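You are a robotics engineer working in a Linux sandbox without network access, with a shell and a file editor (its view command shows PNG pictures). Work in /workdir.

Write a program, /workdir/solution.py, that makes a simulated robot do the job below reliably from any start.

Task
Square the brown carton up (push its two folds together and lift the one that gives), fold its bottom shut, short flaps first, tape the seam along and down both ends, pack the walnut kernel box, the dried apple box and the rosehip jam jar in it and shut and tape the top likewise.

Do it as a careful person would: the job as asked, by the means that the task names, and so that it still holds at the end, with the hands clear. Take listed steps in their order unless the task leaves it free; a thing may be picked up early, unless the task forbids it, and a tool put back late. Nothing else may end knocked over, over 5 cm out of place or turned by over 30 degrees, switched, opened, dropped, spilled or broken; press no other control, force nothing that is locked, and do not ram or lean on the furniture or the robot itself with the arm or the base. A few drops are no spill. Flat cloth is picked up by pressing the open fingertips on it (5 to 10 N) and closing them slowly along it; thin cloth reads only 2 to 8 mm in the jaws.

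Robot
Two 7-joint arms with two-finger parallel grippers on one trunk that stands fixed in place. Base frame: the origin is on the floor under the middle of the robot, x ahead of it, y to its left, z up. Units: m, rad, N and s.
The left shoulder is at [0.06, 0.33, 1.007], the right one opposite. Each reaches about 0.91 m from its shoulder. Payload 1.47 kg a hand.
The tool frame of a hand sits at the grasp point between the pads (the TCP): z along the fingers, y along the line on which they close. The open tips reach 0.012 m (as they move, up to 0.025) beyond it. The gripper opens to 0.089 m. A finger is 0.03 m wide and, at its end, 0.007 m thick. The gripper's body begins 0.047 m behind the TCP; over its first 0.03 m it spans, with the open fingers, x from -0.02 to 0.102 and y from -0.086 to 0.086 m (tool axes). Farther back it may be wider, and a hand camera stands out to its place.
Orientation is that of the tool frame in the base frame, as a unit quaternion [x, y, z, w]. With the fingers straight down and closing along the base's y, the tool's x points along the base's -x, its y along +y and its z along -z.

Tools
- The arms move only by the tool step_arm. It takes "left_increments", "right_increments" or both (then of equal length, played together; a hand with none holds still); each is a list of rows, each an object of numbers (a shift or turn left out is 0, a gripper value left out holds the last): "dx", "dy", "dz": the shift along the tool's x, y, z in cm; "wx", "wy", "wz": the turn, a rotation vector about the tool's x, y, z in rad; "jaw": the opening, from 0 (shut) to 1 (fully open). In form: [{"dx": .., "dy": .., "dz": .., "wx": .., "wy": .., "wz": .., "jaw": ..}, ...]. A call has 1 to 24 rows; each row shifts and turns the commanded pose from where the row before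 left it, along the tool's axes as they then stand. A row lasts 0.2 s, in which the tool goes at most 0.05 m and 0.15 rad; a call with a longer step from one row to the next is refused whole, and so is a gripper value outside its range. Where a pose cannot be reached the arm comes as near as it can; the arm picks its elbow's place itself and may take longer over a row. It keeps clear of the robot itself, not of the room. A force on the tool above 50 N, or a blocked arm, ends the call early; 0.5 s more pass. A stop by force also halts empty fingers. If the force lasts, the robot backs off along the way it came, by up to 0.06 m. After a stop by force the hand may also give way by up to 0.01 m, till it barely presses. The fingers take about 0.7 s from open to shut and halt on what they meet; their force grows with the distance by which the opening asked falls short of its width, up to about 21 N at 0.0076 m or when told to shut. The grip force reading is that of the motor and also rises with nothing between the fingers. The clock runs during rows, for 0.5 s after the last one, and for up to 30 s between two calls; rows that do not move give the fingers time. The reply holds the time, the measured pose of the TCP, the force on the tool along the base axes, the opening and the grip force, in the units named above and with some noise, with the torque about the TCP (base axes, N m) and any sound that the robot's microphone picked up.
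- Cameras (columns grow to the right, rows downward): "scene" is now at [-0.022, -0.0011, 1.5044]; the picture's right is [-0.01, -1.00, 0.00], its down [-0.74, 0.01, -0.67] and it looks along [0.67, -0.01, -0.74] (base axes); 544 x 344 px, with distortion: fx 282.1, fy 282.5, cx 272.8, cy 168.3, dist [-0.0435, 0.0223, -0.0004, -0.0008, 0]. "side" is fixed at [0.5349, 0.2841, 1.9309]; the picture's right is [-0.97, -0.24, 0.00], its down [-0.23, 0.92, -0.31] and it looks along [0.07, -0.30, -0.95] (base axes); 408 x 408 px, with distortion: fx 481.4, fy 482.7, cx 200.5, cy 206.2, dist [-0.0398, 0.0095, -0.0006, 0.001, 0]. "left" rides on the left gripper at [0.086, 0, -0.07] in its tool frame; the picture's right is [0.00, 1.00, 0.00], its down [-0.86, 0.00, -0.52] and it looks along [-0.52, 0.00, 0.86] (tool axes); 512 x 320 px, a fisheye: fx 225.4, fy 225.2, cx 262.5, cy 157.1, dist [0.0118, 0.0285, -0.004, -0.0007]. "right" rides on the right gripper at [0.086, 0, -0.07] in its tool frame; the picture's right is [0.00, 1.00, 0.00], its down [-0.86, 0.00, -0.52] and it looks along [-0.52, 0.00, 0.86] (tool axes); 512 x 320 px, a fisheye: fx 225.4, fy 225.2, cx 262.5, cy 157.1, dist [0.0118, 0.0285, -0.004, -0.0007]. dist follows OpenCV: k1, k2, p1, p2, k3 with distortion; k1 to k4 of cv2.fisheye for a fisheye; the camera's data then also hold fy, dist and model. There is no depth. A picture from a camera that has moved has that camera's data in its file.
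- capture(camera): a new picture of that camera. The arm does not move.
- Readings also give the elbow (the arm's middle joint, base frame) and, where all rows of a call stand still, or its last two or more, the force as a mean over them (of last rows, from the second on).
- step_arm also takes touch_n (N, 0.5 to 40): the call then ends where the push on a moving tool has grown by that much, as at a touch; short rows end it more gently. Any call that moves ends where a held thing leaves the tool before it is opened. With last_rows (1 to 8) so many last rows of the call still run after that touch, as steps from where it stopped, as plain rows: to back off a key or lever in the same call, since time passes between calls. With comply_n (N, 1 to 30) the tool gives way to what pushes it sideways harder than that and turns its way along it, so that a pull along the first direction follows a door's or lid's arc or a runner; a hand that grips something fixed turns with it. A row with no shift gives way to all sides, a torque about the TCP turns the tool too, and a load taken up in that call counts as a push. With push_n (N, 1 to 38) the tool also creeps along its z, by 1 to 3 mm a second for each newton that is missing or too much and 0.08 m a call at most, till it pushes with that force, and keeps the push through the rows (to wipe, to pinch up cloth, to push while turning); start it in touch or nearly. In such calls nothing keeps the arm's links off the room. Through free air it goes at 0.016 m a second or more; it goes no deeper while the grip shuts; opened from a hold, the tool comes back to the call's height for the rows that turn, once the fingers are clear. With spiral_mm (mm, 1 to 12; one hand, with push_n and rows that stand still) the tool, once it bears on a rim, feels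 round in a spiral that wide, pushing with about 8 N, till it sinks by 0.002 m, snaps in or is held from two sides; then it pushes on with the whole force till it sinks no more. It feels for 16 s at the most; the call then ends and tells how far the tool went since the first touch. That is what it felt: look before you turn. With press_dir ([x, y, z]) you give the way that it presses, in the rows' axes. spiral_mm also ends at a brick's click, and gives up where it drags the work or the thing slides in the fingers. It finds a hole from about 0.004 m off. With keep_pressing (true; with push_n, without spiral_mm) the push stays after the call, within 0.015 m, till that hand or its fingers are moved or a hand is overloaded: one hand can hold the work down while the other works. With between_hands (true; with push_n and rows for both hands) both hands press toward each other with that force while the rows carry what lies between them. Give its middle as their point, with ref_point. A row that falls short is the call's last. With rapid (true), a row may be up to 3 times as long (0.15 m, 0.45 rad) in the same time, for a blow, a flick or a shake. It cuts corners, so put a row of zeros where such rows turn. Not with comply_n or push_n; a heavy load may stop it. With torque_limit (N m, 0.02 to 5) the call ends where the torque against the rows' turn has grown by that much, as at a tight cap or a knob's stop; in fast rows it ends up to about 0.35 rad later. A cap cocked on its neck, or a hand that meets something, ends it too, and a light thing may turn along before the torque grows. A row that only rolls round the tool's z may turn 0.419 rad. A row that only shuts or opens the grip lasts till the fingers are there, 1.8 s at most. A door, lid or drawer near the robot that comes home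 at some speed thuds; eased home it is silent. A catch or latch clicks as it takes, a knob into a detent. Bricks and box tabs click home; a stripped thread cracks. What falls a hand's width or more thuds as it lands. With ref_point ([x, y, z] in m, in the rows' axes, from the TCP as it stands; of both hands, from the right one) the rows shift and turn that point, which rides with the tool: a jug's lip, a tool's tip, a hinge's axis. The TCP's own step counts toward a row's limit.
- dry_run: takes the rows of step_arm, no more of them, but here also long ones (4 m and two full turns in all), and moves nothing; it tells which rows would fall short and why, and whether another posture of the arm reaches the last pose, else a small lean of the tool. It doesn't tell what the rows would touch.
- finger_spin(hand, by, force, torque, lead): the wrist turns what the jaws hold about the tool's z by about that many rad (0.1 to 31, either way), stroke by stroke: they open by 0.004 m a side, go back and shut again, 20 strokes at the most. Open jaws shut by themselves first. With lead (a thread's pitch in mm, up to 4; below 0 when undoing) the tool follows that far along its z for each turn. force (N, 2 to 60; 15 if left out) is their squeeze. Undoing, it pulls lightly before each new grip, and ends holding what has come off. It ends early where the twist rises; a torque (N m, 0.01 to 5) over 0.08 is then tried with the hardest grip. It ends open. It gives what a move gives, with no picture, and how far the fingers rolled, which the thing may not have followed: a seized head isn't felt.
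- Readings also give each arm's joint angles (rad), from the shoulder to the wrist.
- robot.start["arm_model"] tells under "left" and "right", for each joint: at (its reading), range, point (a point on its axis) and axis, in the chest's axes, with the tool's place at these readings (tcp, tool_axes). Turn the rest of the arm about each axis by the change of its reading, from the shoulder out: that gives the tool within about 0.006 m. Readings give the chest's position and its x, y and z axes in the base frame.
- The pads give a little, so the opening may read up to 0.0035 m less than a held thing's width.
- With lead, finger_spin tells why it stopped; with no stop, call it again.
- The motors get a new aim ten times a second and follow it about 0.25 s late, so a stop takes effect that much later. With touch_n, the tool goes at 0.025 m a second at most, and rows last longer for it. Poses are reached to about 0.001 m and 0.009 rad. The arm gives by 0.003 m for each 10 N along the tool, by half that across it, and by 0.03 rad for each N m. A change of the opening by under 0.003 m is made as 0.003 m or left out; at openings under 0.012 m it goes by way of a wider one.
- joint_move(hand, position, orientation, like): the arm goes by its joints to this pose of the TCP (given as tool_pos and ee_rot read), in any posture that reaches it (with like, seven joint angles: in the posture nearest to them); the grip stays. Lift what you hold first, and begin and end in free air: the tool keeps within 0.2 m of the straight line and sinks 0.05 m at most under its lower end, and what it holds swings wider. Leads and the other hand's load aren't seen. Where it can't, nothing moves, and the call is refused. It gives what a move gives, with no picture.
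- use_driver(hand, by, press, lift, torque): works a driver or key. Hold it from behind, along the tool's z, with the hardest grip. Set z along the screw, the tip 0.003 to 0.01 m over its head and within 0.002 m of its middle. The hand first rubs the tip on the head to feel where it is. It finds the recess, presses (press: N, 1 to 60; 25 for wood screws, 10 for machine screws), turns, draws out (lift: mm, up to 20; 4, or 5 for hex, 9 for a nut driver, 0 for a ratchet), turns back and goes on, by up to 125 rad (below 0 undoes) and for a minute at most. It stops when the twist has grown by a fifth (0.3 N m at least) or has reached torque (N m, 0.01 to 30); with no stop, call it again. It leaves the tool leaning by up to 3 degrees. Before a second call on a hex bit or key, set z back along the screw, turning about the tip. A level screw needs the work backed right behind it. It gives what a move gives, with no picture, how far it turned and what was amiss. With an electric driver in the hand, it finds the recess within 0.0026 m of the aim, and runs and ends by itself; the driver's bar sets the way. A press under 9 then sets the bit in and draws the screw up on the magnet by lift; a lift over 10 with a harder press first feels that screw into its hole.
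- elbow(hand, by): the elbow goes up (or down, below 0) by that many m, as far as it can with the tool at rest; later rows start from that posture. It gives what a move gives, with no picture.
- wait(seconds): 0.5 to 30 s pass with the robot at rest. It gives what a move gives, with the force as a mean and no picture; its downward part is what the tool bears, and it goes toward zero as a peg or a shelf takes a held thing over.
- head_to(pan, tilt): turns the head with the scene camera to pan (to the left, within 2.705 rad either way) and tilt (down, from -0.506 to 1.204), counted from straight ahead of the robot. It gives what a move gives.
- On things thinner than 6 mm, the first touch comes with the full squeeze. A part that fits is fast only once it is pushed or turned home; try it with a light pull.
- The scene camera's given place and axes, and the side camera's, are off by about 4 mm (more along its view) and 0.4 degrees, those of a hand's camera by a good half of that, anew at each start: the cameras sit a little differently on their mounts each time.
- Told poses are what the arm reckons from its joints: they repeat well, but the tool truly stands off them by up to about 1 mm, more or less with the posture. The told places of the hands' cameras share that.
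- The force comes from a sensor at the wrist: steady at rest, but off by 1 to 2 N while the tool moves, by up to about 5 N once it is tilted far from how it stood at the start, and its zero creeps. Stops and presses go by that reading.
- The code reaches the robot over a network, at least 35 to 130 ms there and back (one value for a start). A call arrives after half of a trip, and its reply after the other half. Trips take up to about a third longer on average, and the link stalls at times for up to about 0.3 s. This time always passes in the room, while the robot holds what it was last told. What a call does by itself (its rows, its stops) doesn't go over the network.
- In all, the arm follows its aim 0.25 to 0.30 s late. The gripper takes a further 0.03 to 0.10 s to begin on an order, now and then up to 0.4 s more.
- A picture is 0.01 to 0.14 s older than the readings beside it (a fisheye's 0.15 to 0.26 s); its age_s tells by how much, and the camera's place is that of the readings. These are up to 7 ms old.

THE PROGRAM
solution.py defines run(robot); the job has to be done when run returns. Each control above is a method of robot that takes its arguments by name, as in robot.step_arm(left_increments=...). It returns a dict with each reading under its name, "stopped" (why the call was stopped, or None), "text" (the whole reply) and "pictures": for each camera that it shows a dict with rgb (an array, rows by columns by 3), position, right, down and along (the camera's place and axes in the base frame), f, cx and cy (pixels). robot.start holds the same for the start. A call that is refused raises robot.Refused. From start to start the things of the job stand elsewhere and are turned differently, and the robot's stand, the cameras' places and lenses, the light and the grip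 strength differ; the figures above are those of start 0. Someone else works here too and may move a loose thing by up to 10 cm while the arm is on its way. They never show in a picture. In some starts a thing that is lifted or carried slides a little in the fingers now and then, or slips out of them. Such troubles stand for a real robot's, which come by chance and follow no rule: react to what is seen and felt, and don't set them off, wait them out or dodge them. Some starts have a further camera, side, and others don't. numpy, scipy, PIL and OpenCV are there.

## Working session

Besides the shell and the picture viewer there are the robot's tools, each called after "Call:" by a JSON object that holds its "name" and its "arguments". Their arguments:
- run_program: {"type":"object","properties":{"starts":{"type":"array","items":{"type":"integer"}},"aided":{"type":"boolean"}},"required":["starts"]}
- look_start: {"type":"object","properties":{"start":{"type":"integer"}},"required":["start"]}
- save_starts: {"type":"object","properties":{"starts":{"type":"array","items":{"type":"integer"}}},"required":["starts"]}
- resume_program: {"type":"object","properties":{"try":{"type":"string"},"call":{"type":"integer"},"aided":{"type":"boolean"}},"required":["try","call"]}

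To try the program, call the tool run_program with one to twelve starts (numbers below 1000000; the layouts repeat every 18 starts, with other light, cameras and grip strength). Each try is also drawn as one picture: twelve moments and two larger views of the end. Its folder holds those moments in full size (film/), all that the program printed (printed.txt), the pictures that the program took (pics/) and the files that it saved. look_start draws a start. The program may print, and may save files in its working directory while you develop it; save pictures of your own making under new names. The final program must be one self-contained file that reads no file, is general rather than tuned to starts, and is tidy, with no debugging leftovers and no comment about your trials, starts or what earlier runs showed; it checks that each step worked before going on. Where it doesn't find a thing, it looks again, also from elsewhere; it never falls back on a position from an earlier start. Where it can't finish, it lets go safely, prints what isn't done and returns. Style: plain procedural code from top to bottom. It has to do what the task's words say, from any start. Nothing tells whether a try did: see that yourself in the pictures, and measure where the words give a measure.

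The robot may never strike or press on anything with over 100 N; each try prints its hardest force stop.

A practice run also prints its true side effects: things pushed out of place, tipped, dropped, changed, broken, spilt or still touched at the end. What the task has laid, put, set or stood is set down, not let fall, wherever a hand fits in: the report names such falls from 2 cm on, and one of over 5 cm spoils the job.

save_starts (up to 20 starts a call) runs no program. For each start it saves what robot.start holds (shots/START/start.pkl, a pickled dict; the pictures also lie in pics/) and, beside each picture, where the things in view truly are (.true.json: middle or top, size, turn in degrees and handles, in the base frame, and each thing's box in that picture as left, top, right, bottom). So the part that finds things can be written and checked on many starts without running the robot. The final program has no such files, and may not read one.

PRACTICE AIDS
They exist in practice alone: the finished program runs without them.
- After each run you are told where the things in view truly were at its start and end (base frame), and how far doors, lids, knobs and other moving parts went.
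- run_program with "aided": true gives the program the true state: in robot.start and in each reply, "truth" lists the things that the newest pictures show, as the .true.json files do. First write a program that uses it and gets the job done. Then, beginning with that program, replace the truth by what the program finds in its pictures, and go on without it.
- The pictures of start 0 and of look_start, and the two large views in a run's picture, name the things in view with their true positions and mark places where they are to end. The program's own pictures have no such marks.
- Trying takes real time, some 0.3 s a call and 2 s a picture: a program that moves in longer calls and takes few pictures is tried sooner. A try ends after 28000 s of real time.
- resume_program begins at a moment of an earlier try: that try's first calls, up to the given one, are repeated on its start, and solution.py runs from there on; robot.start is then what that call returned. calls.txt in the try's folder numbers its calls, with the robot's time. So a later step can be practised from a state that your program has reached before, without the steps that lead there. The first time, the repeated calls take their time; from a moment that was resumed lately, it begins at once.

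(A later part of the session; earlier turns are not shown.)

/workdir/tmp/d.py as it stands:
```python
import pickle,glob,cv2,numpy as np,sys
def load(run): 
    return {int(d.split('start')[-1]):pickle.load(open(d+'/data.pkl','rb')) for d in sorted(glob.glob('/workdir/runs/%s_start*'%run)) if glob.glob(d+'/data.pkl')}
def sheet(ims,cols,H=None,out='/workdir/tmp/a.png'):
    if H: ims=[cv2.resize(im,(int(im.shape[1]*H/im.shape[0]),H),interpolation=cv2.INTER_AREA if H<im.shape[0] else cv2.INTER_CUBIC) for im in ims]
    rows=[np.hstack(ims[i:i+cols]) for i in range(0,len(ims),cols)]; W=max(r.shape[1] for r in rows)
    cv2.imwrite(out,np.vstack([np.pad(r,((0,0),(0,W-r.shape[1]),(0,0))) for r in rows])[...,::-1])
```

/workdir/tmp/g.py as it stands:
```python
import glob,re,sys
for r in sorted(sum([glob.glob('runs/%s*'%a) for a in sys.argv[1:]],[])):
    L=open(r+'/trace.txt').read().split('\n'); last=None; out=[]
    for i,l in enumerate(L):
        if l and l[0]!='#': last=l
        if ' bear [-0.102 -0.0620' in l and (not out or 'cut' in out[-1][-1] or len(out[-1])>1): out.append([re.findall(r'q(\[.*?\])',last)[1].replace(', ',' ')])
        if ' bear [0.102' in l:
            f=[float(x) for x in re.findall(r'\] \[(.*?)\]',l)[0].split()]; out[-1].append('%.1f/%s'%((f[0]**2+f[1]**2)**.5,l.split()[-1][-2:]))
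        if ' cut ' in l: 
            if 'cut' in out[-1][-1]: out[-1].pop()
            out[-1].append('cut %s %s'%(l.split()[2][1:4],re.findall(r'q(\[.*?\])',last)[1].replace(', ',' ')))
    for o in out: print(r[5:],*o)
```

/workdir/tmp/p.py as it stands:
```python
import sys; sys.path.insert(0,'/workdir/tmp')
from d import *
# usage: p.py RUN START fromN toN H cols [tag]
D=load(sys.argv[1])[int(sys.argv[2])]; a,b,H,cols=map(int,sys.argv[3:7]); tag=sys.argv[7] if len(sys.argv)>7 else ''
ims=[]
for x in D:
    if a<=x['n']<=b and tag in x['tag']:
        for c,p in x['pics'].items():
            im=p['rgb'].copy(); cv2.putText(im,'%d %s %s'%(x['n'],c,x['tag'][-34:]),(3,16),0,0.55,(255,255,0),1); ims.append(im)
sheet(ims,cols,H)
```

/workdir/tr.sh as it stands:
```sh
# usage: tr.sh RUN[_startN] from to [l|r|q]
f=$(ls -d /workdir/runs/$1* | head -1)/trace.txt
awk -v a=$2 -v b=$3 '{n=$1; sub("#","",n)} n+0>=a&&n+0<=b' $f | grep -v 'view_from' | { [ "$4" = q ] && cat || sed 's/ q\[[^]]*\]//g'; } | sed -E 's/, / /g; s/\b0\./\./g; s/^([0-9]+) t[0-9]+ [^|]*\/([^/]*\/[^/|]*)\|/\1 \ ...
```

Call:
{"name": "run_program", "arguments": {"starts": [48,51,55,58,59,60], "aided": true}}

```text
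start 48: the program ran to its end; ended at 853 s after 478 calls; force stops 0; side effects: none; picture: runs/079_start48/film.png
truly, at the start (base frame, m): walnut kernel box middle [0.711, 0.032, 0.769], turned -99.0 degrees; brown carton inside top [0.612, -0.195, 0.813], turned -94.0 degrees; dried apple box middle [0.617, 0.048, 0.767], turned -94.0 degrees; rosehip jam jar middle [0.802, 0.018, 0.781], turned -89.0 degrees; brown carton back bottom flap middle [0.562, -0.333, 0.751], turned to 0.0 degrees (shut 90.0, open 0.0); brown carton front bottom flap middle [0.57, -0.193, 0.742], turned to 0.0 degrees (shut 90.0, open 0.0); brown carton left bottom flap middle [0.576, -0.163, 0.748], turned to 0.0 degrees (shut 90.0, open 0.0); brown carton back wall middle [0.645, -0.338, 0.751], turned to 178.0 degrees (shut 90.0, open 0.0); produce board middle [0.708, 0.033, 0.744], turned -99.0 degrees; brown carton left wall middle [0.656, -0.168, 0.748], turned to 2.0 degrees (shut 90.0, open 0.0); brown carton back top flap middle [0.729, -0.343, 0.751], turned to 0.0 degrees (shut 90.0, open 0.0)
truly, at the end (base frame, m): brown carton middle [0.647, -0.145, 0.79], turned -38.0 degrees; walnut kernel box middle [0.661, -0.252, 0.767], turned -125.0 degrees; brown carton inside top [0.604, -0.202, 0.748], turned -38.0 degrees; dried apple box middle [0.547, -0.165, 0.765], turned -127.0 degrees; rosehip jam jar middle [0.611, -0.202, 0.775], turned -147.0 degrees; brown carton right top flap middle [0.657, -0.244, 0.834], turned to 90.0 degrees (shut 90.0, open 0.0); brown carton right wall middle [0.686, -0.265, 0.79], turned to 87.8 degrees (shut 90.0, open 0.0); brown carton left wall middle [0.525, -0.141, 0.79], turned to 87.8 degrees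 (shut 90.0, open 0.0); brown carton left top flap middle [0.554, -0.162, 0.834], turned to 90.0 degrees (shut 90.0, open 0.0); brown carton back top flap middle [0.586, -0.233, 0.838], turned to 90.2 degrees (shut 90.0, open 0.0); brown carton front top flap middle [0.626, -0.173, 0.838], turned to 90.3 degrees (shut 90.0, open 0.0); brown carton back wall middle [0.564, -0.262, 0.79], turned to 92.2 degrees (shut 90.0, open 0.0); brown carton left bottom flap middle [0.554, -0.162, 0.745], turned to 89.7 degrees (shut 90.0, open 0.0); brown carton back bottom flap middle [0.586, -0.233, 0.742], turned to 90.0 degrees (shut 90.0, open 0.0); brown carton front bottom flap middle [0.626, -0.173, 0.742], turned to 90.0 degrees (shut 90.0, open 0.0); blue tape gun middle [0.693, -0.519, 0.769], turned -7.0 degrees
truly, parts that move: brown carton back bottom flap turns from 90 (shut) to 0 (open) degrees: 0 at the start, -1.7 to 90.3 on the way, 90 at the end; brown carton front bottom flap turns from 90 (shut) to 0 (open) degrees: 0 at the start, -1.4 to 90.3 on the way, 90 at the end; brown carton left bottom flap turns from 90 (shut) to 0 (open) degrees: 0 at the start, 0 to 119.1 on the way, 89.7 at the end; brown carton back wall turns from 90 (shut) to 0 (open) degrees: 178 at the start, 45 to 178 on the way, 92.2 at the end; brown carton left wall turns from 90 (shut) to 0 (open) degrees: 2 at the start, 2 to 135 on the way, 87.8 at the end; brown carton back top flap turns from 90 (shut) to 0 (open) degrees: 0 at the start, -107.7 to 90.4 on the way, 90.2 at the end; brown carton front top flap turns from 90 (shut) to 0 (open) degrees: 0 at the start, -0.9 to 90.3 on the way, 90.3 at the end; brown carton left top flap turns from 90 (shut) to 0 (open) degrees: 0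 at the start, -0.5 to 115.6 on the way, 90 at the end
#173 !! _job:1593/tape:1283/attempt:446/run_tape:1279/tape_seam:1246 step_arm right hand out of reach, approached as far as the arm can: row 2 (row 2: joint 7 at its end (1 is at the shoulder); short by 0.003 m and 0.052 rad) F [1.000 -0.0000 15.0] [0.0000 0.0000 -3.0]
#174 !! _job:1593/tape:1283/attempt:446/run_tape:1279/tape_seam:1246 step_arm right hand out of reach, approached as far as the arm can: row 1 (row 1: joint 7 at its end (1 is at the shoulder); short by 0.003 m and 0.105 rad) F [1.000 -1.000 15.0] [-0.0000 0.0000 -3.0]
#325 dragged rosehip jam jar [-0.0780 0.0150 0.0000] [0.600 0.300 0.0000]
#478 DONE

start 51: the program ran to its end; ended at 856 s after 473 calls; force stops 0; side effects: none; picture: runs/079_start51/film.png
truly, at the start (base frame, m): brown carton middle [0.625, -0.196, 0.742], turned -79.0 degrees; walnut kernel box middle [0.769, 0.103, 0.769], turned -26.0 degrees; brown carton inside top [0.584, -0.204, 0.813], turned -79.0 degrees; dried apple box middle [0.728, 0.017, 0.767], turned -20.0 degrees; rosehip jam jar middle [0.808, 0.186, 0.781], turned -15.0 degrees; brown carton back bottom flap middle [0.57, -0.35, 0.751], turned to 0.0 degrees (shut 90.0, open 0.0); brown carton front bottom flap middle [0.543, -0.212, 0.742], turned to 0.0 degrees (shut 90.0, open 0.0); brown carton back wall middle [0.652, -0.334, 0.751], turned to 178.0 degrees (shut 90.0, open 0.0); brown carton left bottom flap middle [0.541, -0.182, 0.748], turned to 0.0 degrees (shut 90.0, open 0.0); brown carton left wall middle [0.619, -0.167, 0.748], turned to 2.0 degrees (shut 90.0, open 0.0); brown carton back top flap middle [0.734, -0.317, 0.751], turned to 0.0 degrees (shut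 90.0, open 0.0); brown carton front top flap middle [0.707, -0.18, 0.742], turned to 0.0 degrees (shut 90.0, open 0.0); brown carton left top flap middle [0.698, -0.151, 0.748], turned to 0.0 degrees (shut 90.0, open 0.0); blue tape gun middle [0.696, -0.521, 0.769], turned 20.0 degrees
truly, at the end (base frame, m): brown carton middle [0.648, -0.142, 0.79], turned -38.0 degrees; walnut kernel box middle [0.663, -0.248, 0.767], turned -126.0 degrees; brown carton inside top [0.604, -0.199, 0.748], turned -38.0 degrees; dried apple box middle [0.55, -0.162, 0.765], turned -128.0 degrees; rosehip jam jar middle [0.611, -0.214, 0.777], turned 107.0 degrees; brown carton right top flap middle [0.658, -0.242, 0.834], turned to 90.0 degrees (shut 90.0, open 0.0); brown carton right wall middle [0.687, -0.263, 0.79], turned to 87.7 degrees (shut 90.0, open 0.0); brown carton back top flap middle [0.586, -0.231, 0.838], turned to 90.2 degrees (shut 90.0, open 0.0); brown carton front top flap middle [0.626, -0.17, 0.838], turned to 90.3 degrees (shut 90.0, open 0.0); brown carton left wall middle [0.526, -0.138, 0.79], turned to 87.7 degrees (shut 90.0, open 0.0); brown carton left top flap middle [0.555, -0.159, 0.834], turned to 90.0 degrees (shut 90.0, open 0.0); brown carton back wall middle [0.564, -0.259, 0.79], turned to 92.3 degrees (shut 90.0, open 0.0); brown carton left bottom flap middle [0.555, -0.159, 0.745], turned to 89.7 degrees (shut 90.0, open 0.0); brown carton back bottom flap middle [0.586, -0.231, 0.742], turned to 90.0 degrees (shut 90.0, open 0.0); brown carton front bottom flap middle [0.626, -0.17, 0.742], turned to 90.0 degrees (shut 90.0, open 0.0); blue tape gun middle [0.705, -0.519, 0.769], turned 17.0 degrees
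truly, parts that move: brown carton back bottom flap turns from 90 (shut) to 0 (open) degrees: 0 at the start, -1.6 to 90.3 on the way, 90 at the end; brown carton front bottom flap turns from 90 (shut) to 0 (open) degrees: 0 at the start, -1.4 to 90.3 on the way, 90 at the end; brown carton back wall turns from 90 (shut) to 0 (open) degrees: 178 at the start, 45 to 178 on the way, 92.3 at the end; brown carton left bottom flap turns from 90 (shut) to 0 (open) degrees: 0 at the start, -0.5 to 119.6 on the way, 89.7 at the end; brown carton left wall turns from 90 (shut) to 0 (open) degrees: 2 at the start, 2 to 135 on the way, 87.7 at the end; brown carton back top flap turns from 90 (shut) to 0 (open) degrees: 0 at the start, -107.8 to 90.4 on the way, 90.2 at the end; brown carton front top flap turns from 90 (shut) to 0 (open) degrees: 0 at the start, -1.2 to 90.3 on the way, 90.3 at the end; brown carton left top flap turns from 90 (shut) to 0 (open) degrees: 0 at the start, -1.3 to 117.1 on the way, 90 at the end
#473 DONE

start 55: the program ran to its end; ended at 319 s after 182 calls; force stops 0; side effects: parcel back bottom is still touched; parcel gun is still touched; picture: runs/079_start55/film.png
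truly, at the start (base frame, m): brown carton middle [0.655, -0.252, 0.742], turned -67.0 degrees; walnut kernel box middle [0.689, 0.058, 0.769], turned 137.0 degrees; brown carton inside top [0.616, -0.268, 0.813], turned -67.0 degrees; dried apple box middle [0.754, 0.128, 0.767], turned 142.0 degrees; rosehip jam jar middle [0.626, -0.009, 0.781], turned 147.0 degrees; brown carton front bottom flap middle [0.578, -0.284, 0.742], turned to 0.0 degrees (shut 90.0, open 0.0); brown carton left bottom flap middle [0.569, -0.255, 0.748], turned to 0.0 degrees (shut 90.0, open 0.0); brown carton back bottom flap middle [0.632, -0.413, 0.751], turned to 0.0 degrees (shut 90.0, open 0.0); brown carton left wall middle [0.643, -0.224, 0.748], turned to 2.0 degrees (shut 90.0, open 0.0); produce board middle [0.691, 0.061, 0.744], turned 137.0 degrees; brown carton back wall middle [0.709, -0.381, 0.751], turned to 178.0 degrees (shut 90.0, open 0.0); blue tape gun middle [0.688, -0.581, 0.769], turned 7.0 degrees; brown carton left top flap middle [0.717, -0.193, 0.748], turned to 0.0 degrees (shut 90.0, open 0.0); brown carton front top flap middle [0.732, -0.219, 0.742], turned to 0.0 degrees (shut 90.0, open 0.0); brown carton back top flap middle [0.786, -0.348, 0.751], turned to 0.0 degrees (shut 90.0, open 0.0)
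truly, at the end (base frame, m): brown carton middle [0.564, -0.256, 0.859], turned -37.0 degrees; walnut kernel box middle [0.689, 0.058, 0.769], turned 137.0 degrees; brown carton inside top [0.607, -0.199, 0.901], turned -37.0 degrees; dried apple box middle [0.754, 0.128, 0.767], turned 142.0 degrees; rosehip jam jar middle [0.626, -0.009, 0.781], turned 147.0 degrees; brown carton back bottom flap middle [0.633, -0.174, 0.907], turned to 90.3 degrees (shut 90.0, open 0.0); blue tape gun middle [0.477, -0.105, 0.992], turned -41.0 degrees; brown carton left bottom flap middle [0.556, -0.162, 0.903], turned to 89.9 degrees (shut 90.0, open 0.0); brown carton back wall middle [0.655, -0.145, 0.859], turned to 92.5 degrees (shut 90.0, open 0.0); brown carton front bottom flap middle [0.585, -0.228, 0.907], turned to 90.3 degrees (shut 90.0, open 0.0); brown carton left wall middle [0.528, -0.139, 0.859], turned to 87.5 degrees (shut 90.0, open 0.0); brown carton right bottom flap middle [0.663, -0.239, 0.903], turned to 89.9 degrees (shut 90.0, open 0.0); brown carton back top flap middle [0.654, -0.146, 0.775], turned to 2.0 degrees (shut 90.0, open 0.0); brown carton left top flap middle [0.528, -0.14, 0.779], turned to 0.0 degrees (shut 90.0, open 0.0); brown carton front top flap middle [0.564, -0.256, 0.775], turned to 0.7 degrees (shut 90.0, open 0.0); brown carton right top flap middle [0.691, -0.262, 0.779], turned to -0.0 degrees (shut 90.0, open 0.0)
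truly, parts that move: brown carton front bottom flap turns from 90 (shut) to 0 (open) degrees: 0 at the start, -1.4 to 90.3 on the way, 90.3 at the end; brown carton left bottom flap turns from 90 (shut) to 0 (open) degrees: 0 at the start, 0 to 119.5 on the way, 89.9 at the end; brown carton back bottom flap turns from 90 (shut) to 0 (open) degrees: 0 at the start, -1.6 to 90.3 on the way, 90.3 at the end; brown carton left wall turns from 90 (shut) to 0 (open) degrees: 2 at the start, 2 to 135 on the way, 87.5 at the end; brown carton back wall turns from 90 (shut) to 0 (open) degrees: 178 at the start, 45 to 178 on the way, 92.5 at the end; brown carton left top flap turns from 90 (shut) to 0 (open) degrees: 0 at the start, 0 to 0 on the way, 0 at the end; brown carton front top flap turns from 90 (shut) to 0 (open) degrees: 0 at the start, -0.6 to 1.5 on the way, 0.7 at the end; brown carton back top flap turns from 90 (shut) to 0 (open) degrees: 0 at the start, 0 to 2.7 on the way, 2 at the end
#178 !! _job:1593/tape:1283/attempt:446/run_tape:1279/tape_seam:1246 step_arm right hand out of reach, approached as far as the arm can: row 2 (row 2: joint 7 at its end (1 is at the shoulder); short by 0.004 m and 0.07 rad) F [-0.0000 0.0000 15.0] [1.000 -0.0000 -5.0]
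#179 !! _job:1593/tape:1283/attempt:446/run_tape:1279/tape_seam:1246 step_arm right hand out of reach, approached as far as the arm can: row 1 (row 1: joint 7 at its end (1 is at the shoulder); short by 0.003 m and 0.105 rad) F [-1.000 0.0000 15.0] [0.0000 -0.0000 -5.0]
#180 !! _job:1593/tape:1283/attempt:446/run_tape:1279/tape_seam:1246 step_arm right hand out of reach, approached as far as the arm can: row 1 (row 1: joint 7 at its end (1 is at the shoulder); short by 0.001 m and 0.087 rad) F [-0.0000 0.0000 15.0] [1.000 -1.000 -5.0]
#181 !! _job:1593/tape:1283/attempt:446/run_tape:1279/tape_seam:1246 step_arm right hand out of reach, approached as far as the arm can: row 1 (row 1: joint 3, 7 at its end (1 is at the shoulder); short by 0.005 m and 0.07 rad) F [-0.0000 0.0000 15.0] [1.000 -0.0000 -5.0]
Trying again, because the right hand cannot reach its place.
#182 !! whole_job:1593/tape:1283/attempt:452/withdraw:434 step_arm right hand out of reach, approached as far as the arm can: row 1 (row 1: joint 3, 7 at its end (1 is at the shoulder); short by 0.033 m and 0.0 rad) F [-0.0000 0.0000 15.0] [1.000 -0.0000 -5.0]
#182 GIVEUP the right hand cannot reach its place

start 58: the program ran to its end; ended at 869 s after 474 calls; force stops 0; side effects: none; picture: runs/079_start58/film.png
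truly, at the start (base frame, m): brown carton middle [0.643, -0.194, 0.742], turned -84.0 degrees; walnut kernel box middle [0.707, 0.196, 0.769], turned 2.0 degrees; brown carton inside top [0.601, -0.198, 0.813], turned -84.0 degrees; dried apple box middle [0.71, 0.101, 0.767], turned 7.0 degrees; rosehip jam jar middle [0.704, 0.288, 0.781], turned 12.0 degrees; brown carton left bottom flap middle [0.56, -0.172, 0.748], turned to 0.0 degrees (shut 90.0, open 0.0); brown carton front bottom flap middle [0.56, -0.203, 0.742], turned to 0.0 degrees (shut 90.0, open 0.0); brown carton back bottom flap middle [0.574, -0.342, 0.751], turned to 0.0 degrees (shut 90.0, open 0.0); brown carton left wall middle [0.64, -0.164, 0.748], turned to 2.0 degrees (shut 90.0, open 0.0); brown carton back wall middle [0.657, -0.333, 0.751], turned to 178.0 degrees (shut 90.0, open 0.0); brown carton left top flap middle [0.719, -0.156, 0.748], turned to 0.0 degrees (shut 90.0, open 0.0); brown carton front top flap middle [0.726, -0.185, 0.742], turned to 0.0 degrees (shut 90.0, open 0.0)
truly, at the end (base frame, m): brown carton middle [0.647, -0.143, 0.79], turned -38.0 degrees; walnut kernel box middle [0.663, -0.247, 0.767], turned -125.0 degrees; brown carton inside top [0.603, -0.199, 0.748], turned -38.0 degrees; dried apple box middle [0.546, -0.16, 0.765], turned -125.0 degrees; rosehip jam jar middle [0.606, -0.202, 0.775], turned -156.0 degrees; brown carton right top flap middle [0.657, -0.243, 0.834], turned to 90.0 degrees (shut 90.0, open 0.0); brown carton left top flap middle [0.554, -0.16, 0.834], turned to 90.0 degrees (shut 90.0, open 0.0); brown carton left wall middle [0.524, -0.139, 0.79], turned to 87.7 degrees (shut 90.0, open 0.0); brown carton right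 wall middle [0.686, -0.263, 0.79], turned to 87.7 degrees (shut 90.0, open 0.0); brown carton back top flap middle [0.585, -0.231, 0.838], turned to 90.2 degrees (shut 90.0, open 0.0); brown carton front top flap middle [0.625, -0.171, 0.838], turned to 90.3 degrees (shut 90.0, open 0.0); brown carton back wall middle [0.564, -0.26, 0.79], turned to 92.3 degrees (shut 90.0, open 0.0); brown carton left bottom flap middle [0.554, -0.16, 0.745], turned to 89.7 degrees (shut 90.0, open 0.0); brown carton back bottom flap middle [0.585, -0.231, 0.742], turned to 90.0 degrees (shut 90.0, open 0.0); brown carton front bottom flap middle [0.625, -0.171, 0.742], turned to 90.0 degrees (shut 90.0, open 0.0); blue tape gun middle [0.725, -0.522, 0.769], turned 1.0 degrees
truly, parts that move: brown carton left bottom flap turns from 90 (shut) to 0 (open) degrees: 0 at the start, 0 to 119.5 on the way, 89.7 at the end; brown carton front bottom flap turns from 90 (shut) to 0 (open) degrees: 0 at the start, -1.5 to 90.3 on the way, 90 at the end; brown carton back bottom flap turns from 90 (shut) to 0 (open) degrees: 0 at the start, -1.6 to 90.4 on the way, 90 at the end; brown carton left wall turns from 90 (shut) to 0 (open) degrees: 2 at the start, 2 to 135 on the way, 87.7 at the end; brown carton back wall turns from 90 (shut) to 0 (open) degrees: 178 at the start, 45 to 178 on the way, 92.3 at the end; brown carton left top flap turns from 90 (shut) to 0 (open) degrees: 0 at the start, -5.9 to 119.1 on the way, 90 at the end; brown carton front top flap turns from 90 (shut) to 0 (open) degrees: 0 at the start, -0.6 to 90.3 on the way, 90.3 at the end; brown carton back top flap turns from 90 (shut) to 0 (open) degrees: 0 at the start, -107.5 to 90.4 on the way, 90.2 at the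 end
#414 see tape/run_tape carton (0.614 -0.210 52) q0.39 moved 9 err -2 -14 -0.1 bb=90 bt=90 fb=90 ft=90 lb=90 lt=90 lw=88 rt=90
#451 refused right [-1.4 1.047 2.0 2.1 1.150 0.0570 0.318] it found no way there; nothing moved
#473 GIVEUP the tape does not lie along the seam and down both ends

start 59: the program ran to its end; ended at 317 s after 178 calls; force stops 0; side effects: parcel back bottom is still touched; parcel gun is still touched; picture: runs/079_start59/film.png
truly, at the start (base frame, m): walnut kernel box middle [0.732, 0.186, 0.769], turned -136.0 degrees; brown carton inside top [0.632, -0.13, 0.813], turned -90.0 degrees; dried apple box middle [0.666, 0.253, 0.767], turned -130.0 degrees; rosehip jam jar middle [0.797, 0.12, 0.781], turned -126.0 degrees; brown carton back bottom flap middle [0.591, -0.27, 0.751], turned to 0.0 degrees (shut 90.0, open 0.0); brown carton front bottom flap middle [0.591, -0.13, 0.742], turned to 0.0 degrees (shut 90.0, open 0.0); brown carton left bottom flap middle [0.595, -0.1, 0.748], turned to 0.0 degrees (shut 90.0, open 0.0); brown carton back wall middle [0.674, -0.27, 0.751], turned to 178.0 degrees (shut 90.0, open 0.0); brown carton left wall middle [0.674, -0.1, 0.748], turned to 2.0 degrees (shut 90.0, open 0.0); brown carton left top flap middle [0.754, -0.1, 0.748], turned to 0.0 degrees (shut 90.0, open 0.0); brown carton back top flap middle [0.758, -0.27, 0.751], turned to 0.0 degrees (shut 90.0, open 0.0); brown carton front top flap middle [0.758, -0.13, 0.742], turned to 0.0 degrees (shut 90.0, open 0.0); produce board middle [0.73, 0.188, 0.744], turned -136.0 degrees
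truly, at the end (base frame, m): brown carton middle [0.569, -0.263, 0.859], turned -36.0 degrees; walnut kernel box middle [0.732, 0.186, 0.769], turned -136.0 degrees; brown carton inside top [0.611, -0.204, 0.901], turned -36.0 degrees; dried apple box middle [0.666, 0.253, 0.767], turned -130.0 degrees; rosehip jam jar middle [0.797, 0.12, 0.781], turned -126.0 degrees; brown carton back bottom flap middle [0.637, -0.178, 0.907], turned to 90.3 degrees (shut 90.0, open 0.0); blue tape gun middle [0.477, -0.108, 0.996], turned -41.0 degrees; brown carton left bottom flap middle [0.559, -0.169, 0.903], turned to 89.9 degrees (shut 90.0, open 0.0); brown carton back wall middle [0.658, -0.149, 0.859], turned to 92.6 degrees (shut 90.0, open 0.0); brown carton front bottom flap middle [0.59, -0.234, 0.907], turned to 90.3 degrees (shut 90.0, open 0.0); brown carton left wall middle [0.531, -0.147, 0.859], turned to 87.4 degrees (shut 90.0, open 0.0); brown carton right bottom flap middle [0.668, -0.243, 0.903], turned to 89.9 degrees (shut 90.0, open 0.0); brown carton back top flap middle [0.657, -0.15, 0.775], turned to 1.2 degrees (shut 90.0, open 0.0); brown carton left top flap middle [0.531, -0.147, 0.779], turned to 0.0 degrees (shut 90.0, open 0.0); brown carton front top flap middle [0.57, -0.262, 0.775], turned to 0.9 degrees (shut 90.0, open 0.0); brown carton right top flap middle [0.696, -0.265, 0.779], turned to -0.0 degrees (shut 90.0, open 0.0)
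truly, parts that move: brown carton back bottom flap turns from 90 (shut) to 0 (open) degrees: 0 at the start, -1.6 to 90.4 on the way, 90.3 at the end; brown carton front bottom flap turns from 90 (shut) to 0 (open) degrees: 0 at the start, -1.5 to 90.4 on the way, 90.3 at the end; brown carton left bottom flap turns from 90 (shut) to 0 (open) degrees: 0 at the start, 0 to 118.2 on the way, 89.9 at the end; brown carton back wall turns from 90 (shut) to 0 (open) degrees: 178 at the start, 45 to 178 on the way, 92.6 at the end; brown carton left wall turns from 90 (shut) to 0 (open) degrees: 2 at the start, 2 to 135 on the way, 87.4 at the end; brown carton left top flap turns from 90 (shut) to 0 (open) degrees: 0 at the start, 0 to 0 on the way, 0 at the end; brown carton back top flap turns from 90 (shut) to 0 (open) degrees: 0 at the start, 0 to 3.1 on the way, 1.2 at the end; brown carton front top flap turns from 90 (shut) to 0 (open) degrees: 0 at the start, -0.3 to 2.3 on the way, 0.9 at the end
#175 !! _job:1593/tape:1283/attempt:446/run_tape:1279/tape_seam:1246 step_arm right hand out of reach, approached as far as the arm can: row 1 (row 1: joint 7 at its end (1 is at the shoulder); short by 0.001 m and 0.07 rad) F [1.000 -1.000 14.0] [-1.000 -1.000 -4.0]
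#176 !! _job:1593/tape:1283/attempt:446/run_tape:1279/tape_seam:1246 step_arm right hand out of reach, approached as far as the arm can: row 1 (row 1: joint 3, 7 at its end (1 is at the shoulder); short by 0.001 m and 0.087 rad) F [1.000 -1.000 14.0] [-0.0000 -1.000 -4.0]
#177 !! _job:1593/tape:1283/attempt:446/run_tape:1279/tape_seam:1246 step_arm right hand out of reach, approached as far as the arm can: row 1 (row 1: joint 3, 7 at its end (1 is at the shoulder); short by 0.008 m and 0.087 rad) F [1.000 -1.000 14.0] [-0.0000 -1.000 -4.0]
Trying again, because the right hand cannot reach its place.
#178 !! whole_job:1593/tape:1283/attempt:452/withdraw:434 step_arm right hand out of reach, approached as far as the arm can: row 1 (row 1: joint 3, 7 at its end (1 is at the shoulder); short by 0.032 m and 0.0 rad) F [1.000 -1.000 14.0] [-0.0000 -1.000 -4.0]
#178 GIVEUP the right hand cannot reach its place

start 60: the program ran to its end; ended at 319 s after 180 calls; force stops 0; side effects: parcel back bottom is still touched; parcel gun is still touched; picture: runs/079_start60/film.png
truly, at the start (base frame, m): brown carton middle [0.668, -0.169, 0.742], turned -85.0 degrees; walnut kernel box middle [0.72, 0.138, 0.769], turned 174.0 degrees; brown carton inside top [0.626, -0.172, 0.813], turned -85.0 degrees; dried apple box middle [0.73, 0.233, 0.767], turned 180.0 degrees; rosehip jam jar middle [0.71, 0.047, 0.781], turned -176.0 degrees; brown carton left bottom flap middle [0.586, -0.145, 0.748], turned to 0.0 degrees (shut 90.0, open 0.0); brown carton front bottom flap middle [0.584, -0.175, 0.742], turned to 0.0 degrees (shut 90.0, open 0.0); brown carton back bottom flap middle [0.596, -0.315, 0.751], turned to 0.0 degrees (shut 90.0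, open 0.0); brown carton left wall middle [0.666, -0.139, 0.748], turned to 2.0 degrees (shut 90.0, open 0.0); brown carton back wall middle [0.679, -0.308, 0.751], turned to 178.0 degrees (shut 90.0, open 0.0)
truly, at the end (base frame, m): brown carton middle [0.564, -0.257, 0.859], turned -37.0 degrees; walnut kernel box middle [0.72, 0.138, 0.769], turned 174.0 degrees; brown carton inside top [0.607, -0.2, 0.901], turned -37.0 degrees; dried apple box middle [0.73, 0.233, 0.767], turned 180.0 degrees; rosehip jam jar middle [0.71, 0.047, 0.781], turned -176.0 degrees; brown carton back bottom flap middle [0.634, -0.175, 0.907], turned to 90.3 degrees (shut 90.0, open 0.0); blue tape gun middle [0.476, -0.102, 0.994], turned -42.0 degrees; brown carton left bottom flap middle [0.556, -0.163, 0.903], turned to 89.9 degrees (shut 90.0, open 0.0); brown carton back wall middle [0.655, -0.147, 0.859], turned to 92.7 degrees (shut 90.0, open 0.0); brown carton front bottom flap middle [0.585, -0.229, 0.907], turned to 90.3 degrees (shut 90.0, open 0.0); brown carton left wall middle [0.528, -0.14, 0.859], turned to 87.3 degrees (shut 90.0, open 0.0); brown carton right bottom flap middle [0.663, -0.241, 0.903], turned to 89.9 degrees (shut 90.0, open 0.0); brown carton back top flap middle [0.655, -0.148, 0.775], turned to 1.6 degrees (shut 90.0, open 0.0); brown carton left top flap middle [0.528, -0.14, 0.779], turned to 0.0 degrees (shut 90.0, open 0.0); brown carton front top flap middle [0.564, -0.257, 0.775], turned to 0.9 degrees (shut 90.0, open 0.0); brown carton right top flap middle [0.69, -0.263, 0.779], turned to 1.1 degrees (shut 90.0, open 0.0)
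truly, parts that move: brown carton left bottom flap turns from 90 (shut) to 0 (open) degrees: 0 at the start, 0 to 119.9 on the way, 89.9 at the end; brown carton front bottom flap turns from 90 (shut) to 0 (open) degrees: 0 at the start, -1.4 to 90.3 on the way, 90.3 at the end; brown carton back bottom flap turns from 90 (shut) to 0 (open) degrees: 0 at the start, -1.5 to 90.3 on the way, 90.3 at the end; brown carton left wall turns from 90 (shut) to 0 (open) degrees: 2 at the start, 2 to 135 on the way, 87.3 at the end; brown carton back wall turns from 90 (shut) to 0 (open) degrees: 178 at the start, 45 to 178 on the way, 92.7 at the end; brown carton back top flap turns from 90 (shut) to 0 (open) degrees: 0 at the start, -0.1 to 3 on the way, 1.6 at the end; brown carton front top flap turns from 90 (shut) to 0 (open) degrees: 0 at the start, -0.9 to 1.7 on the way, 0.9 at the end; brown carton left top flap turns from 90 (shut) to 0 (open) degrees: 0 at the start, 0 to 0 on the way, 0 at the end
#177 !! _job:1593/tape:1283/attempt:446/run_tape:1279/tape_seam:1246 step_arm right hand out of reach, approached as far as the arm can: row 1 (row 1: joint 7 at its end (1 is at the shoulder); short by 0.001 m and 0.07 rad) F [-1.000 0.0000 15.0] [0.0000 2.0 -3.0]
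#178 !! _job:1593/tape:1283/attempt:446/run_tape:1279/tape_seam:1246 step_arm right hand out of reach, approached as far as the arm can: row 1 (row 1: joint 3, 7 at its end (1 is at the shoulder); short by 0.001 m and 0.087 rad) F [-1.000 0.0000 15.0] [-0.0000 2.0 -4.0]
#179 !! _job:1593/tape:1283/attempt:446/run_tape:1279/tape_seam:1246 step_arm right hand out of reach, approached as far as the arm can: row 1 (row 1: joint 3, 7 at its end (1 is at the shoulder); short by 0.007 m and 0.087 rad) F [-1.000 0.0000 15.0] [-0.0000 2.0 -4.0]
Trying again, because the right hand cannot reach its place.
#180 !! whole_job:1593/tape:1283/attempt:452/withdraw:434 step_arm right hand out of reach, approached as far as the arm can: row 1 (row 1: joint 3, 7 at its end (1 is at the shoulder); short by 0.033 m and 0.0 rad) F [-1.000 0.0000 15.0] [-0.0000 2.0 -4.0]
#180 GIVEUP the right hand cannot reach its place
```

```bash
cd /workdir && python3 tmp/g.py 079 | cut -c1-170; sh tr.sh 079_start59 158 178 q | grep -v 'rip' | cut -d'|' -f1,3 | cut -c1-130; grep '#.* tape \[' runs/079_start58/trace.txt; python3 - <<'EOF'
import pickle,numpy as np
s=pickle.load(open('/workdir/shots/0/start.pkl','rb')); print(np.round(s['arm_model']['right']['range'],2).tolist())
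EOF
```

```text
079_start48 [-1.1 1.1 1.2 1.5 0.6 0.7 1.7] 6.5/27 4.5/27 4.0/32 3.3/32 cut .11 [-1.4 0.4 1.6 2.8 -0.8 -0.9 3.1]
079_start48 [-0.9 1.0 0.9 1.5 1.0 0.8 1.4] 6.1/27 5.4/27 4.8/27 4.7/27 4.2/27 cut .01 [-2.1 0.3 2.5 2.9 2.7 0.9 -0.7]
079_start51 [-0.9 1.0 0.9 1.4 1.0 0.8 1.5] 4.7/33 4.2/35 4.4/35 cut .09 [-1.9 0.7 2.3 2.7 2.3 0.4 0.1]
079_start51 [-1.0 1.2 1.2 1.6 0.6 0.6 1.6] 4.5/28 4.3/28 4.2/33 cut .01 [-0.5 0.7 1.0 2.9 -0.2 -1.4 1.8]
079_start55 [-1.0 1.1 1.2 1.5 0.6 0.7 1.7] 3.0/35 3.1/40 2.4/40 3.6/43 3.2/43 cut .11 [-2.6 -0.1 2.7 2.8 -0.8 -1.2 3.1]
079_start58 [-1.0 1.1 1.2 1.5 0.6 0.7 1.8] 5.8/28 4.3/28 3.6/28 4.2/28 3.6/28 5.0/28 cut .09 [-1.4 0.7 1.6 2.8 -0.6 -0.7 2.7]
079_start58 [-0.9 1.0 0.9 1.5 1.0 0.8 1.4] 6.6/25 5.0/25 5.1/25 4.2/25 cut .01 [-2.0 0.3 2.5 2.9 2.8 0.9 -0.7]
079_start59 [-1.1 1.1 1.2 1.5 0.6 0.6 1.7] 5.6/24 4.4/24 3.9/24 4.1/24 cut .11 [-2.7 -0.1 2.8 2.8 -0.8 -1.2 3.1]
079_start60 [-1.0 1.1 1.2 1.5 0.6 0.7 1.7] 3.7/22 4.5/22 4.0/22 3.4/22 4.8/22 cut .11 [-2.6 -0.1 2.8 2.8 -0.8 -1.2 3.1]
158 run_tape:1279/tape_seam:1231 | [.641 -.236 1.108] F[-.2 -1.0 5.9] w0.0220 q[-1.5 1.0 1.8 2.2 .7 .2 1.4]
159 run_tape:1279/tape_seam:1233 | [.641 -.236 1.108] F[.0 -1.0 5.6] w0.0220 q[-1.5 1.0 1.8 2.2 .7 .2 1.4]
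160 run_tape:1279/tape_seam:1234 | [.641 -.236 1.108] F[.1 -1.0 5.5] w0.0220 q[-1.5 1.0 1.8 2.2 .7 .2 1.4]
161 run_tape:1279/tape_seam:1235 | [.641 -.236 1.108] F[.2 -.9 5.2] w0.0220 q[-1.5 1.0 1.8 2.2 .7 .2 1.4]
162 run_tape:1279/tape_seam:1235 | [.641 -.235 1.108] F[.2 -.8 5.1] w0.0220 q[-1.5 1.0 1.8 2.2 .7 .2 1.4]
163 tape_seam:1238/bear:1202 | [.577 -.188 1.111] F[.0 -.8 2.9] w0.0220 q[-1.5 1.1 2.0 2.4 .7 -.1 1.2]
#163 bear [.0400 .0020 90 80 8] [.500 -.400 7.1] .0220
164 tape_seam:1238/bear:1202 | [.486 -.12 1.098] F[.6 -.7 3.2] w0.0220 q[-1.4 1.2 2.1 2.8 .5 -.6 1.2]
#164 bear [.0850 .0020 90 60 8] [1.100 -.300 7.4] .0220
165 run_tape:1279/tape_seam:1239 | [.418 -.07 1.046] F[-1.6 .7 -4.0] w0.0220 q[-1.6 .2 1.9 2.9 -.4 -1.2 2.2]
166 run_tape:1279/tape_seam:1239 | [.419 -.07 1.046] F[-1.6 .9 -4.0] w0.0220 q[-1.6 .2 1.9 2.9 -.4 -1.2 2.2]
#166 corner [-1.100 1.3 .200] .0220
167 tape_seam:1243/bear:1202 | [.426 -.075 1.048] F[-4.9 3.1 -3.9] w0.0224 q[-1.6 .2 1.9 2.9 -.5 -1.1 2.3]
#167 bear [.102 -.0120 180 41 4.5] [-4.4 3.5 .300] .0224
168 tape_seam:1243/bear:1202 | [.426 -.075 1.048] F[-3.8 2.5 -3.9] w0.0224 q[-1.6 .2 1.9 2.9 -.5 -1.1 2.3]
#168 bear [.102 -.0120 180 41 4.5] [-3.3 2.9 .300] .0224
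169 tape_seam:1243/bear:1202 | [.426 -.074 1.026] F[-3.4 2.2 -3.8] w0.0224 q[-1.6 -.2 1.9 2.9 -.5 -1.4 2.6]
#169 bear [.102 -.0350 180 41 4.5] [-2.9 2.6 .400] .0224
170 tape_seam:1243/bear:1202 | [.426 -.074 .999] F[-3.6 2.3 -4.0] w0.0224 q[-1.8 -.4 2.1 2.8 -.5 -1.6 2.6]
#170 bear [.102 -.0620 180 41 4.5] [-3.1 2.7 .200] .0224
171 run_tape:1279/tape_seam:1244 | [.416 -.067 .995] F[-.6 -.7 -4.0] w0.0224 q[-1.8 -.4 2.1 2.9 -.4 -1.6 2.6]
172 run_tape:1279/tape_seam:1246 | [.426 -.074 1.009] F[-.3 -.4 -3.7] w0.0224 q[-1.8 -.3 2.1 2.9 -.5 -1.5 2.7]
#172 cut .0140 48 [.200 .0000 .500]
173 run_tape:1279/tape_seam:1246 | [.446 -.091 1.028] F[-.2 -.8 -4.0] w0.0220 q[-1.8 -.1 2.0 2.8 -.7 -1.3 2.9]
#173 cut .0300 62 [.300 -.400 .200]
174 run_tape:1279/tape_seam:1246 | [.451 -.094 1.034] F[-.6 -.5 -4.2] w0.0220 q[-2.4 -.1 2.5 2.8 -.8 -1.2 3.1]
#174 cut .0600 74 [-.1000 -.1000 .0000]
175 run_tape:1279/tape_seam:1246 | [.452 -.093 1.034] F[-.7 -.8 -4.1] w0.0220 q[-2.7 -.0 2.8 2.8 -.8 -1.2 3.1]
#175 cut .0900 84 [-.200 -.400 .100]
176 run_tape:1279/tape_seam:1246 | [.451 -.093 1.034] F[-.3 -.7 -4.0] w0.0220 q[-2.7 -.1 2.8 2.8 -.8 -1.2 3.1]
#176 cut .110 88 [.200 -.300 .200]
177 run_tape:1279/tape_seam:1246 | [.451 -.093 1.033] F[-.4 -.6 -3.9] w0.0220 q[-2.7 -.1 2.8 2.8 -.8 -1.2 3.1]
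178 attempt:452/withdraw:434 | [.451 -.093 1.035] F[-.4 -.6 -4.3] w0.0220 q[-2.7 -.0 2.8 2.8 -.8 -1.2 3.1]
#198 tape [0.539 0.642 1.023 1.079 0.900]
#198 tape [0.820 0.727 0.970 0.973 1.001]
#473 tape [0.494 0.713 1.100 0.951 0.970]
#473 tape [0.887 0.718 -0.0088 0.566 1.003]
[[-3.05, 3.05], [-2.02, 2.06], [-3.05, 3.05], [-0.05, 3.16], [-3.05, 3.05], [-1.66, 3.11], [-3.05, 3.05]]
```

```bash
cd /workdir && for s in 48 51 58; do echo "== $s"; grep -B2 -A0 'snap' runs/079_start$s/trace.txt | grep -v '^--' | cut -c1-110 | cut -d'|' -f1; done; sh tr.sh 079_start58 416 430 r | cut -c1-120; python3 tmp/p.py 079 58 470 473 400 2
```

```text
== 48
174 t305 _job:1593/tape:1283/attempt:446/run_tape:1279/tape_seam:1246 
#174 cut 0.0900 84 [-0.600 0.100 -0.1000]
#175 heard: snap
431 t760 tape:1283/attempt:446/run_tape:1279/tape_seam:1219/bear:1202 
#431 bear [-0.102 -0.0400 0 114 4.5] [3.1 -1.7 0.200] 0.0220
#432 heard: snap, rip
455 t816 tape:1283/attempt:446/run_tape:1279/tape_seam:1243/bear:1202 
#455 bear [0.102 -0.0350 180 41 4.5] [-3.9 2.7 0.200] 0.0227
#456 heard: rip, snap, rip
#458 cut 0.0140 48 [-0.200 0.100 0.300]
459 t822 _job:1597/tape:1283/attempt:446/run_tape:1279/tape_seam:1252 
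#460 heard: snap
== 51
177 t312 _job:1593/tape:1283/attempt:446/run_tape:1279/tape_seam:1246 
#177 cut 0.0600 74 [-0.500 -0.100 -0.600]
#178 heard: snap
424 t758 tape:1283/attempt:446/run_tape:1279/tape_seam:1219/bear:1202 
#424 bear [-0.102 -0.0620 0 114 4.5] [4.1 -3.0 0.400] 0.0223
#425 heard: rip, snap, rip
446 t814 tape:1283/attempt:446/run_tape:1279/tape_seam:1243/bear:1202 
#446 bear [0.102 -0.0350 180 41 4.5] [-3.2 2.8 0.700] 0.0228
#447 heard: rip, snap, rip
#449 cut 0.0140 48 [0.0000 -0.500 -0.400]
450 t820 _job:1597/tape:1283/attempt:446/run_tape:1279/tape_seam:1252 
#451 heard: snap
== 58
176 t318 _job:1593/tape:1283/attempt:446/run_tape:1279/tape_seam:1246 
#176 cut 0.0600 74 [0.300 0.400 -0.1000]
#177 heard: snap
424 t769 tape:1283/attempt:446/run_tape:1279/tape_seam:1219/bear:1202 
#424 bear [-0.102 -0.0400 0 114 4.5] [3.2 -2.5 0.400] 0.0219
#425 heard: snap, rip
446 t822 tape:1283/attempt:446/run_tape:1279/tape_seam:1243/bear:1202 
#446 bear [0.102 -0.0350 180 41 4.5] [-3.8 3.4 0.800] 0.0225
#447 heard: rip, snap, rip
#449 cut 0.0140 48 [0.0000 0.300 0.600]
450 t830 _job:1597/tape:1283/attempt:446/run_tape:1279/tape_seam:1252 
#451 heard: snap
416 look:1635/look:531 | [.826 -.381 .968] F[.3 .1 -4.3] w0.0219
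#417 in hand [-.0016 .0029 .0029] 6.1 1.4
418 run_tape:1279/tape_seam:1214 | [.8 -.362 .931] F[-.1 .1 -4.9] w0.0219
419 run_tape:1279/tape_seam:1215 | [.8 -.363 .931] F[-.1 .0 -4.9] w0.0219
420 tape_seam:1219/bear:1202 | [.778 -.345 .934] F[-.3 .0 -4.5] w0.0219
#420 bear [-.102 -.0620 0 114 4.5] [-.200 .0000 .400] .0219
421 tape_seam:1219/bear:1202 | [.774 -.344 .934] F[.0 .1 -4.5] w0.0219
#421 bear [-.102 -.0620 0 114 4.5] [.100 .100 .400] .0219
422 tape_seam:1219/bear:1202 | [.772 -.342 .934] F[2.2 -1.3 -4.4] w0.0219
#422 bear [-.102 -.0620 0 114 4.5] [2.3 -1.3 .500] .0219
#423 heard: rip
423 tape_seam:1219/bear:1202 | [.77 -.341 .934] F[3.5 -2.4 -3.9] w0.0219
#423 bear [-.102 -.0620 0 114 4.5] [3.6 -2.4 1.000] .0219
424 tape_seam:1219/bear:1202 | [.77 -.341 .956] F[3.1 -2.5 -4.5] w0.0219
#424 bear [-.102 -.0400 0 114 4.5] [3.2 -2.5 .400] .0219
#425 heard: snap rip
425 tape_seam:1219/bear:1202 | [.77 -.341 .98] F[3.1 -1.9 -4.6] w0.0219
#425 bear [-.102 -.0150 0 114 4.5] [3.2 -1.9 .300] .0219
426 tape_seam:1219/bear:1202 | [.77 -.341 .98] F[3.1 -2.4 -4.4] w0.0219
#426 bear [-.102 -.0150 0 114 4.5] [3.2 -2.4 .500] .0219
427 run_tape:1279/tape_seam:1225 | [.731 -.309 1.026] F[.1 .1 -4.3] w0.0219
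428 run_tape:1279/tape_seam:1225 | [.68 -.268 1.046] F[.1 .0 -4.5] w0.0219
429 run_tape:1279/tape_seam:1225 | [.676 -.266 1.044] F[.2 .1 -4.5] w0.0219
#429 corner [.300 .100 .400] .0219
#430 heard: rip
430 tape_seam:1229/bear:1202 | [.676 -.264 1.039] F[-.3 -.1 6.1] w0.0219
#430 bear [-.0920 .0020 90 80 9] [-.200 -.100 11.0] .0219
```

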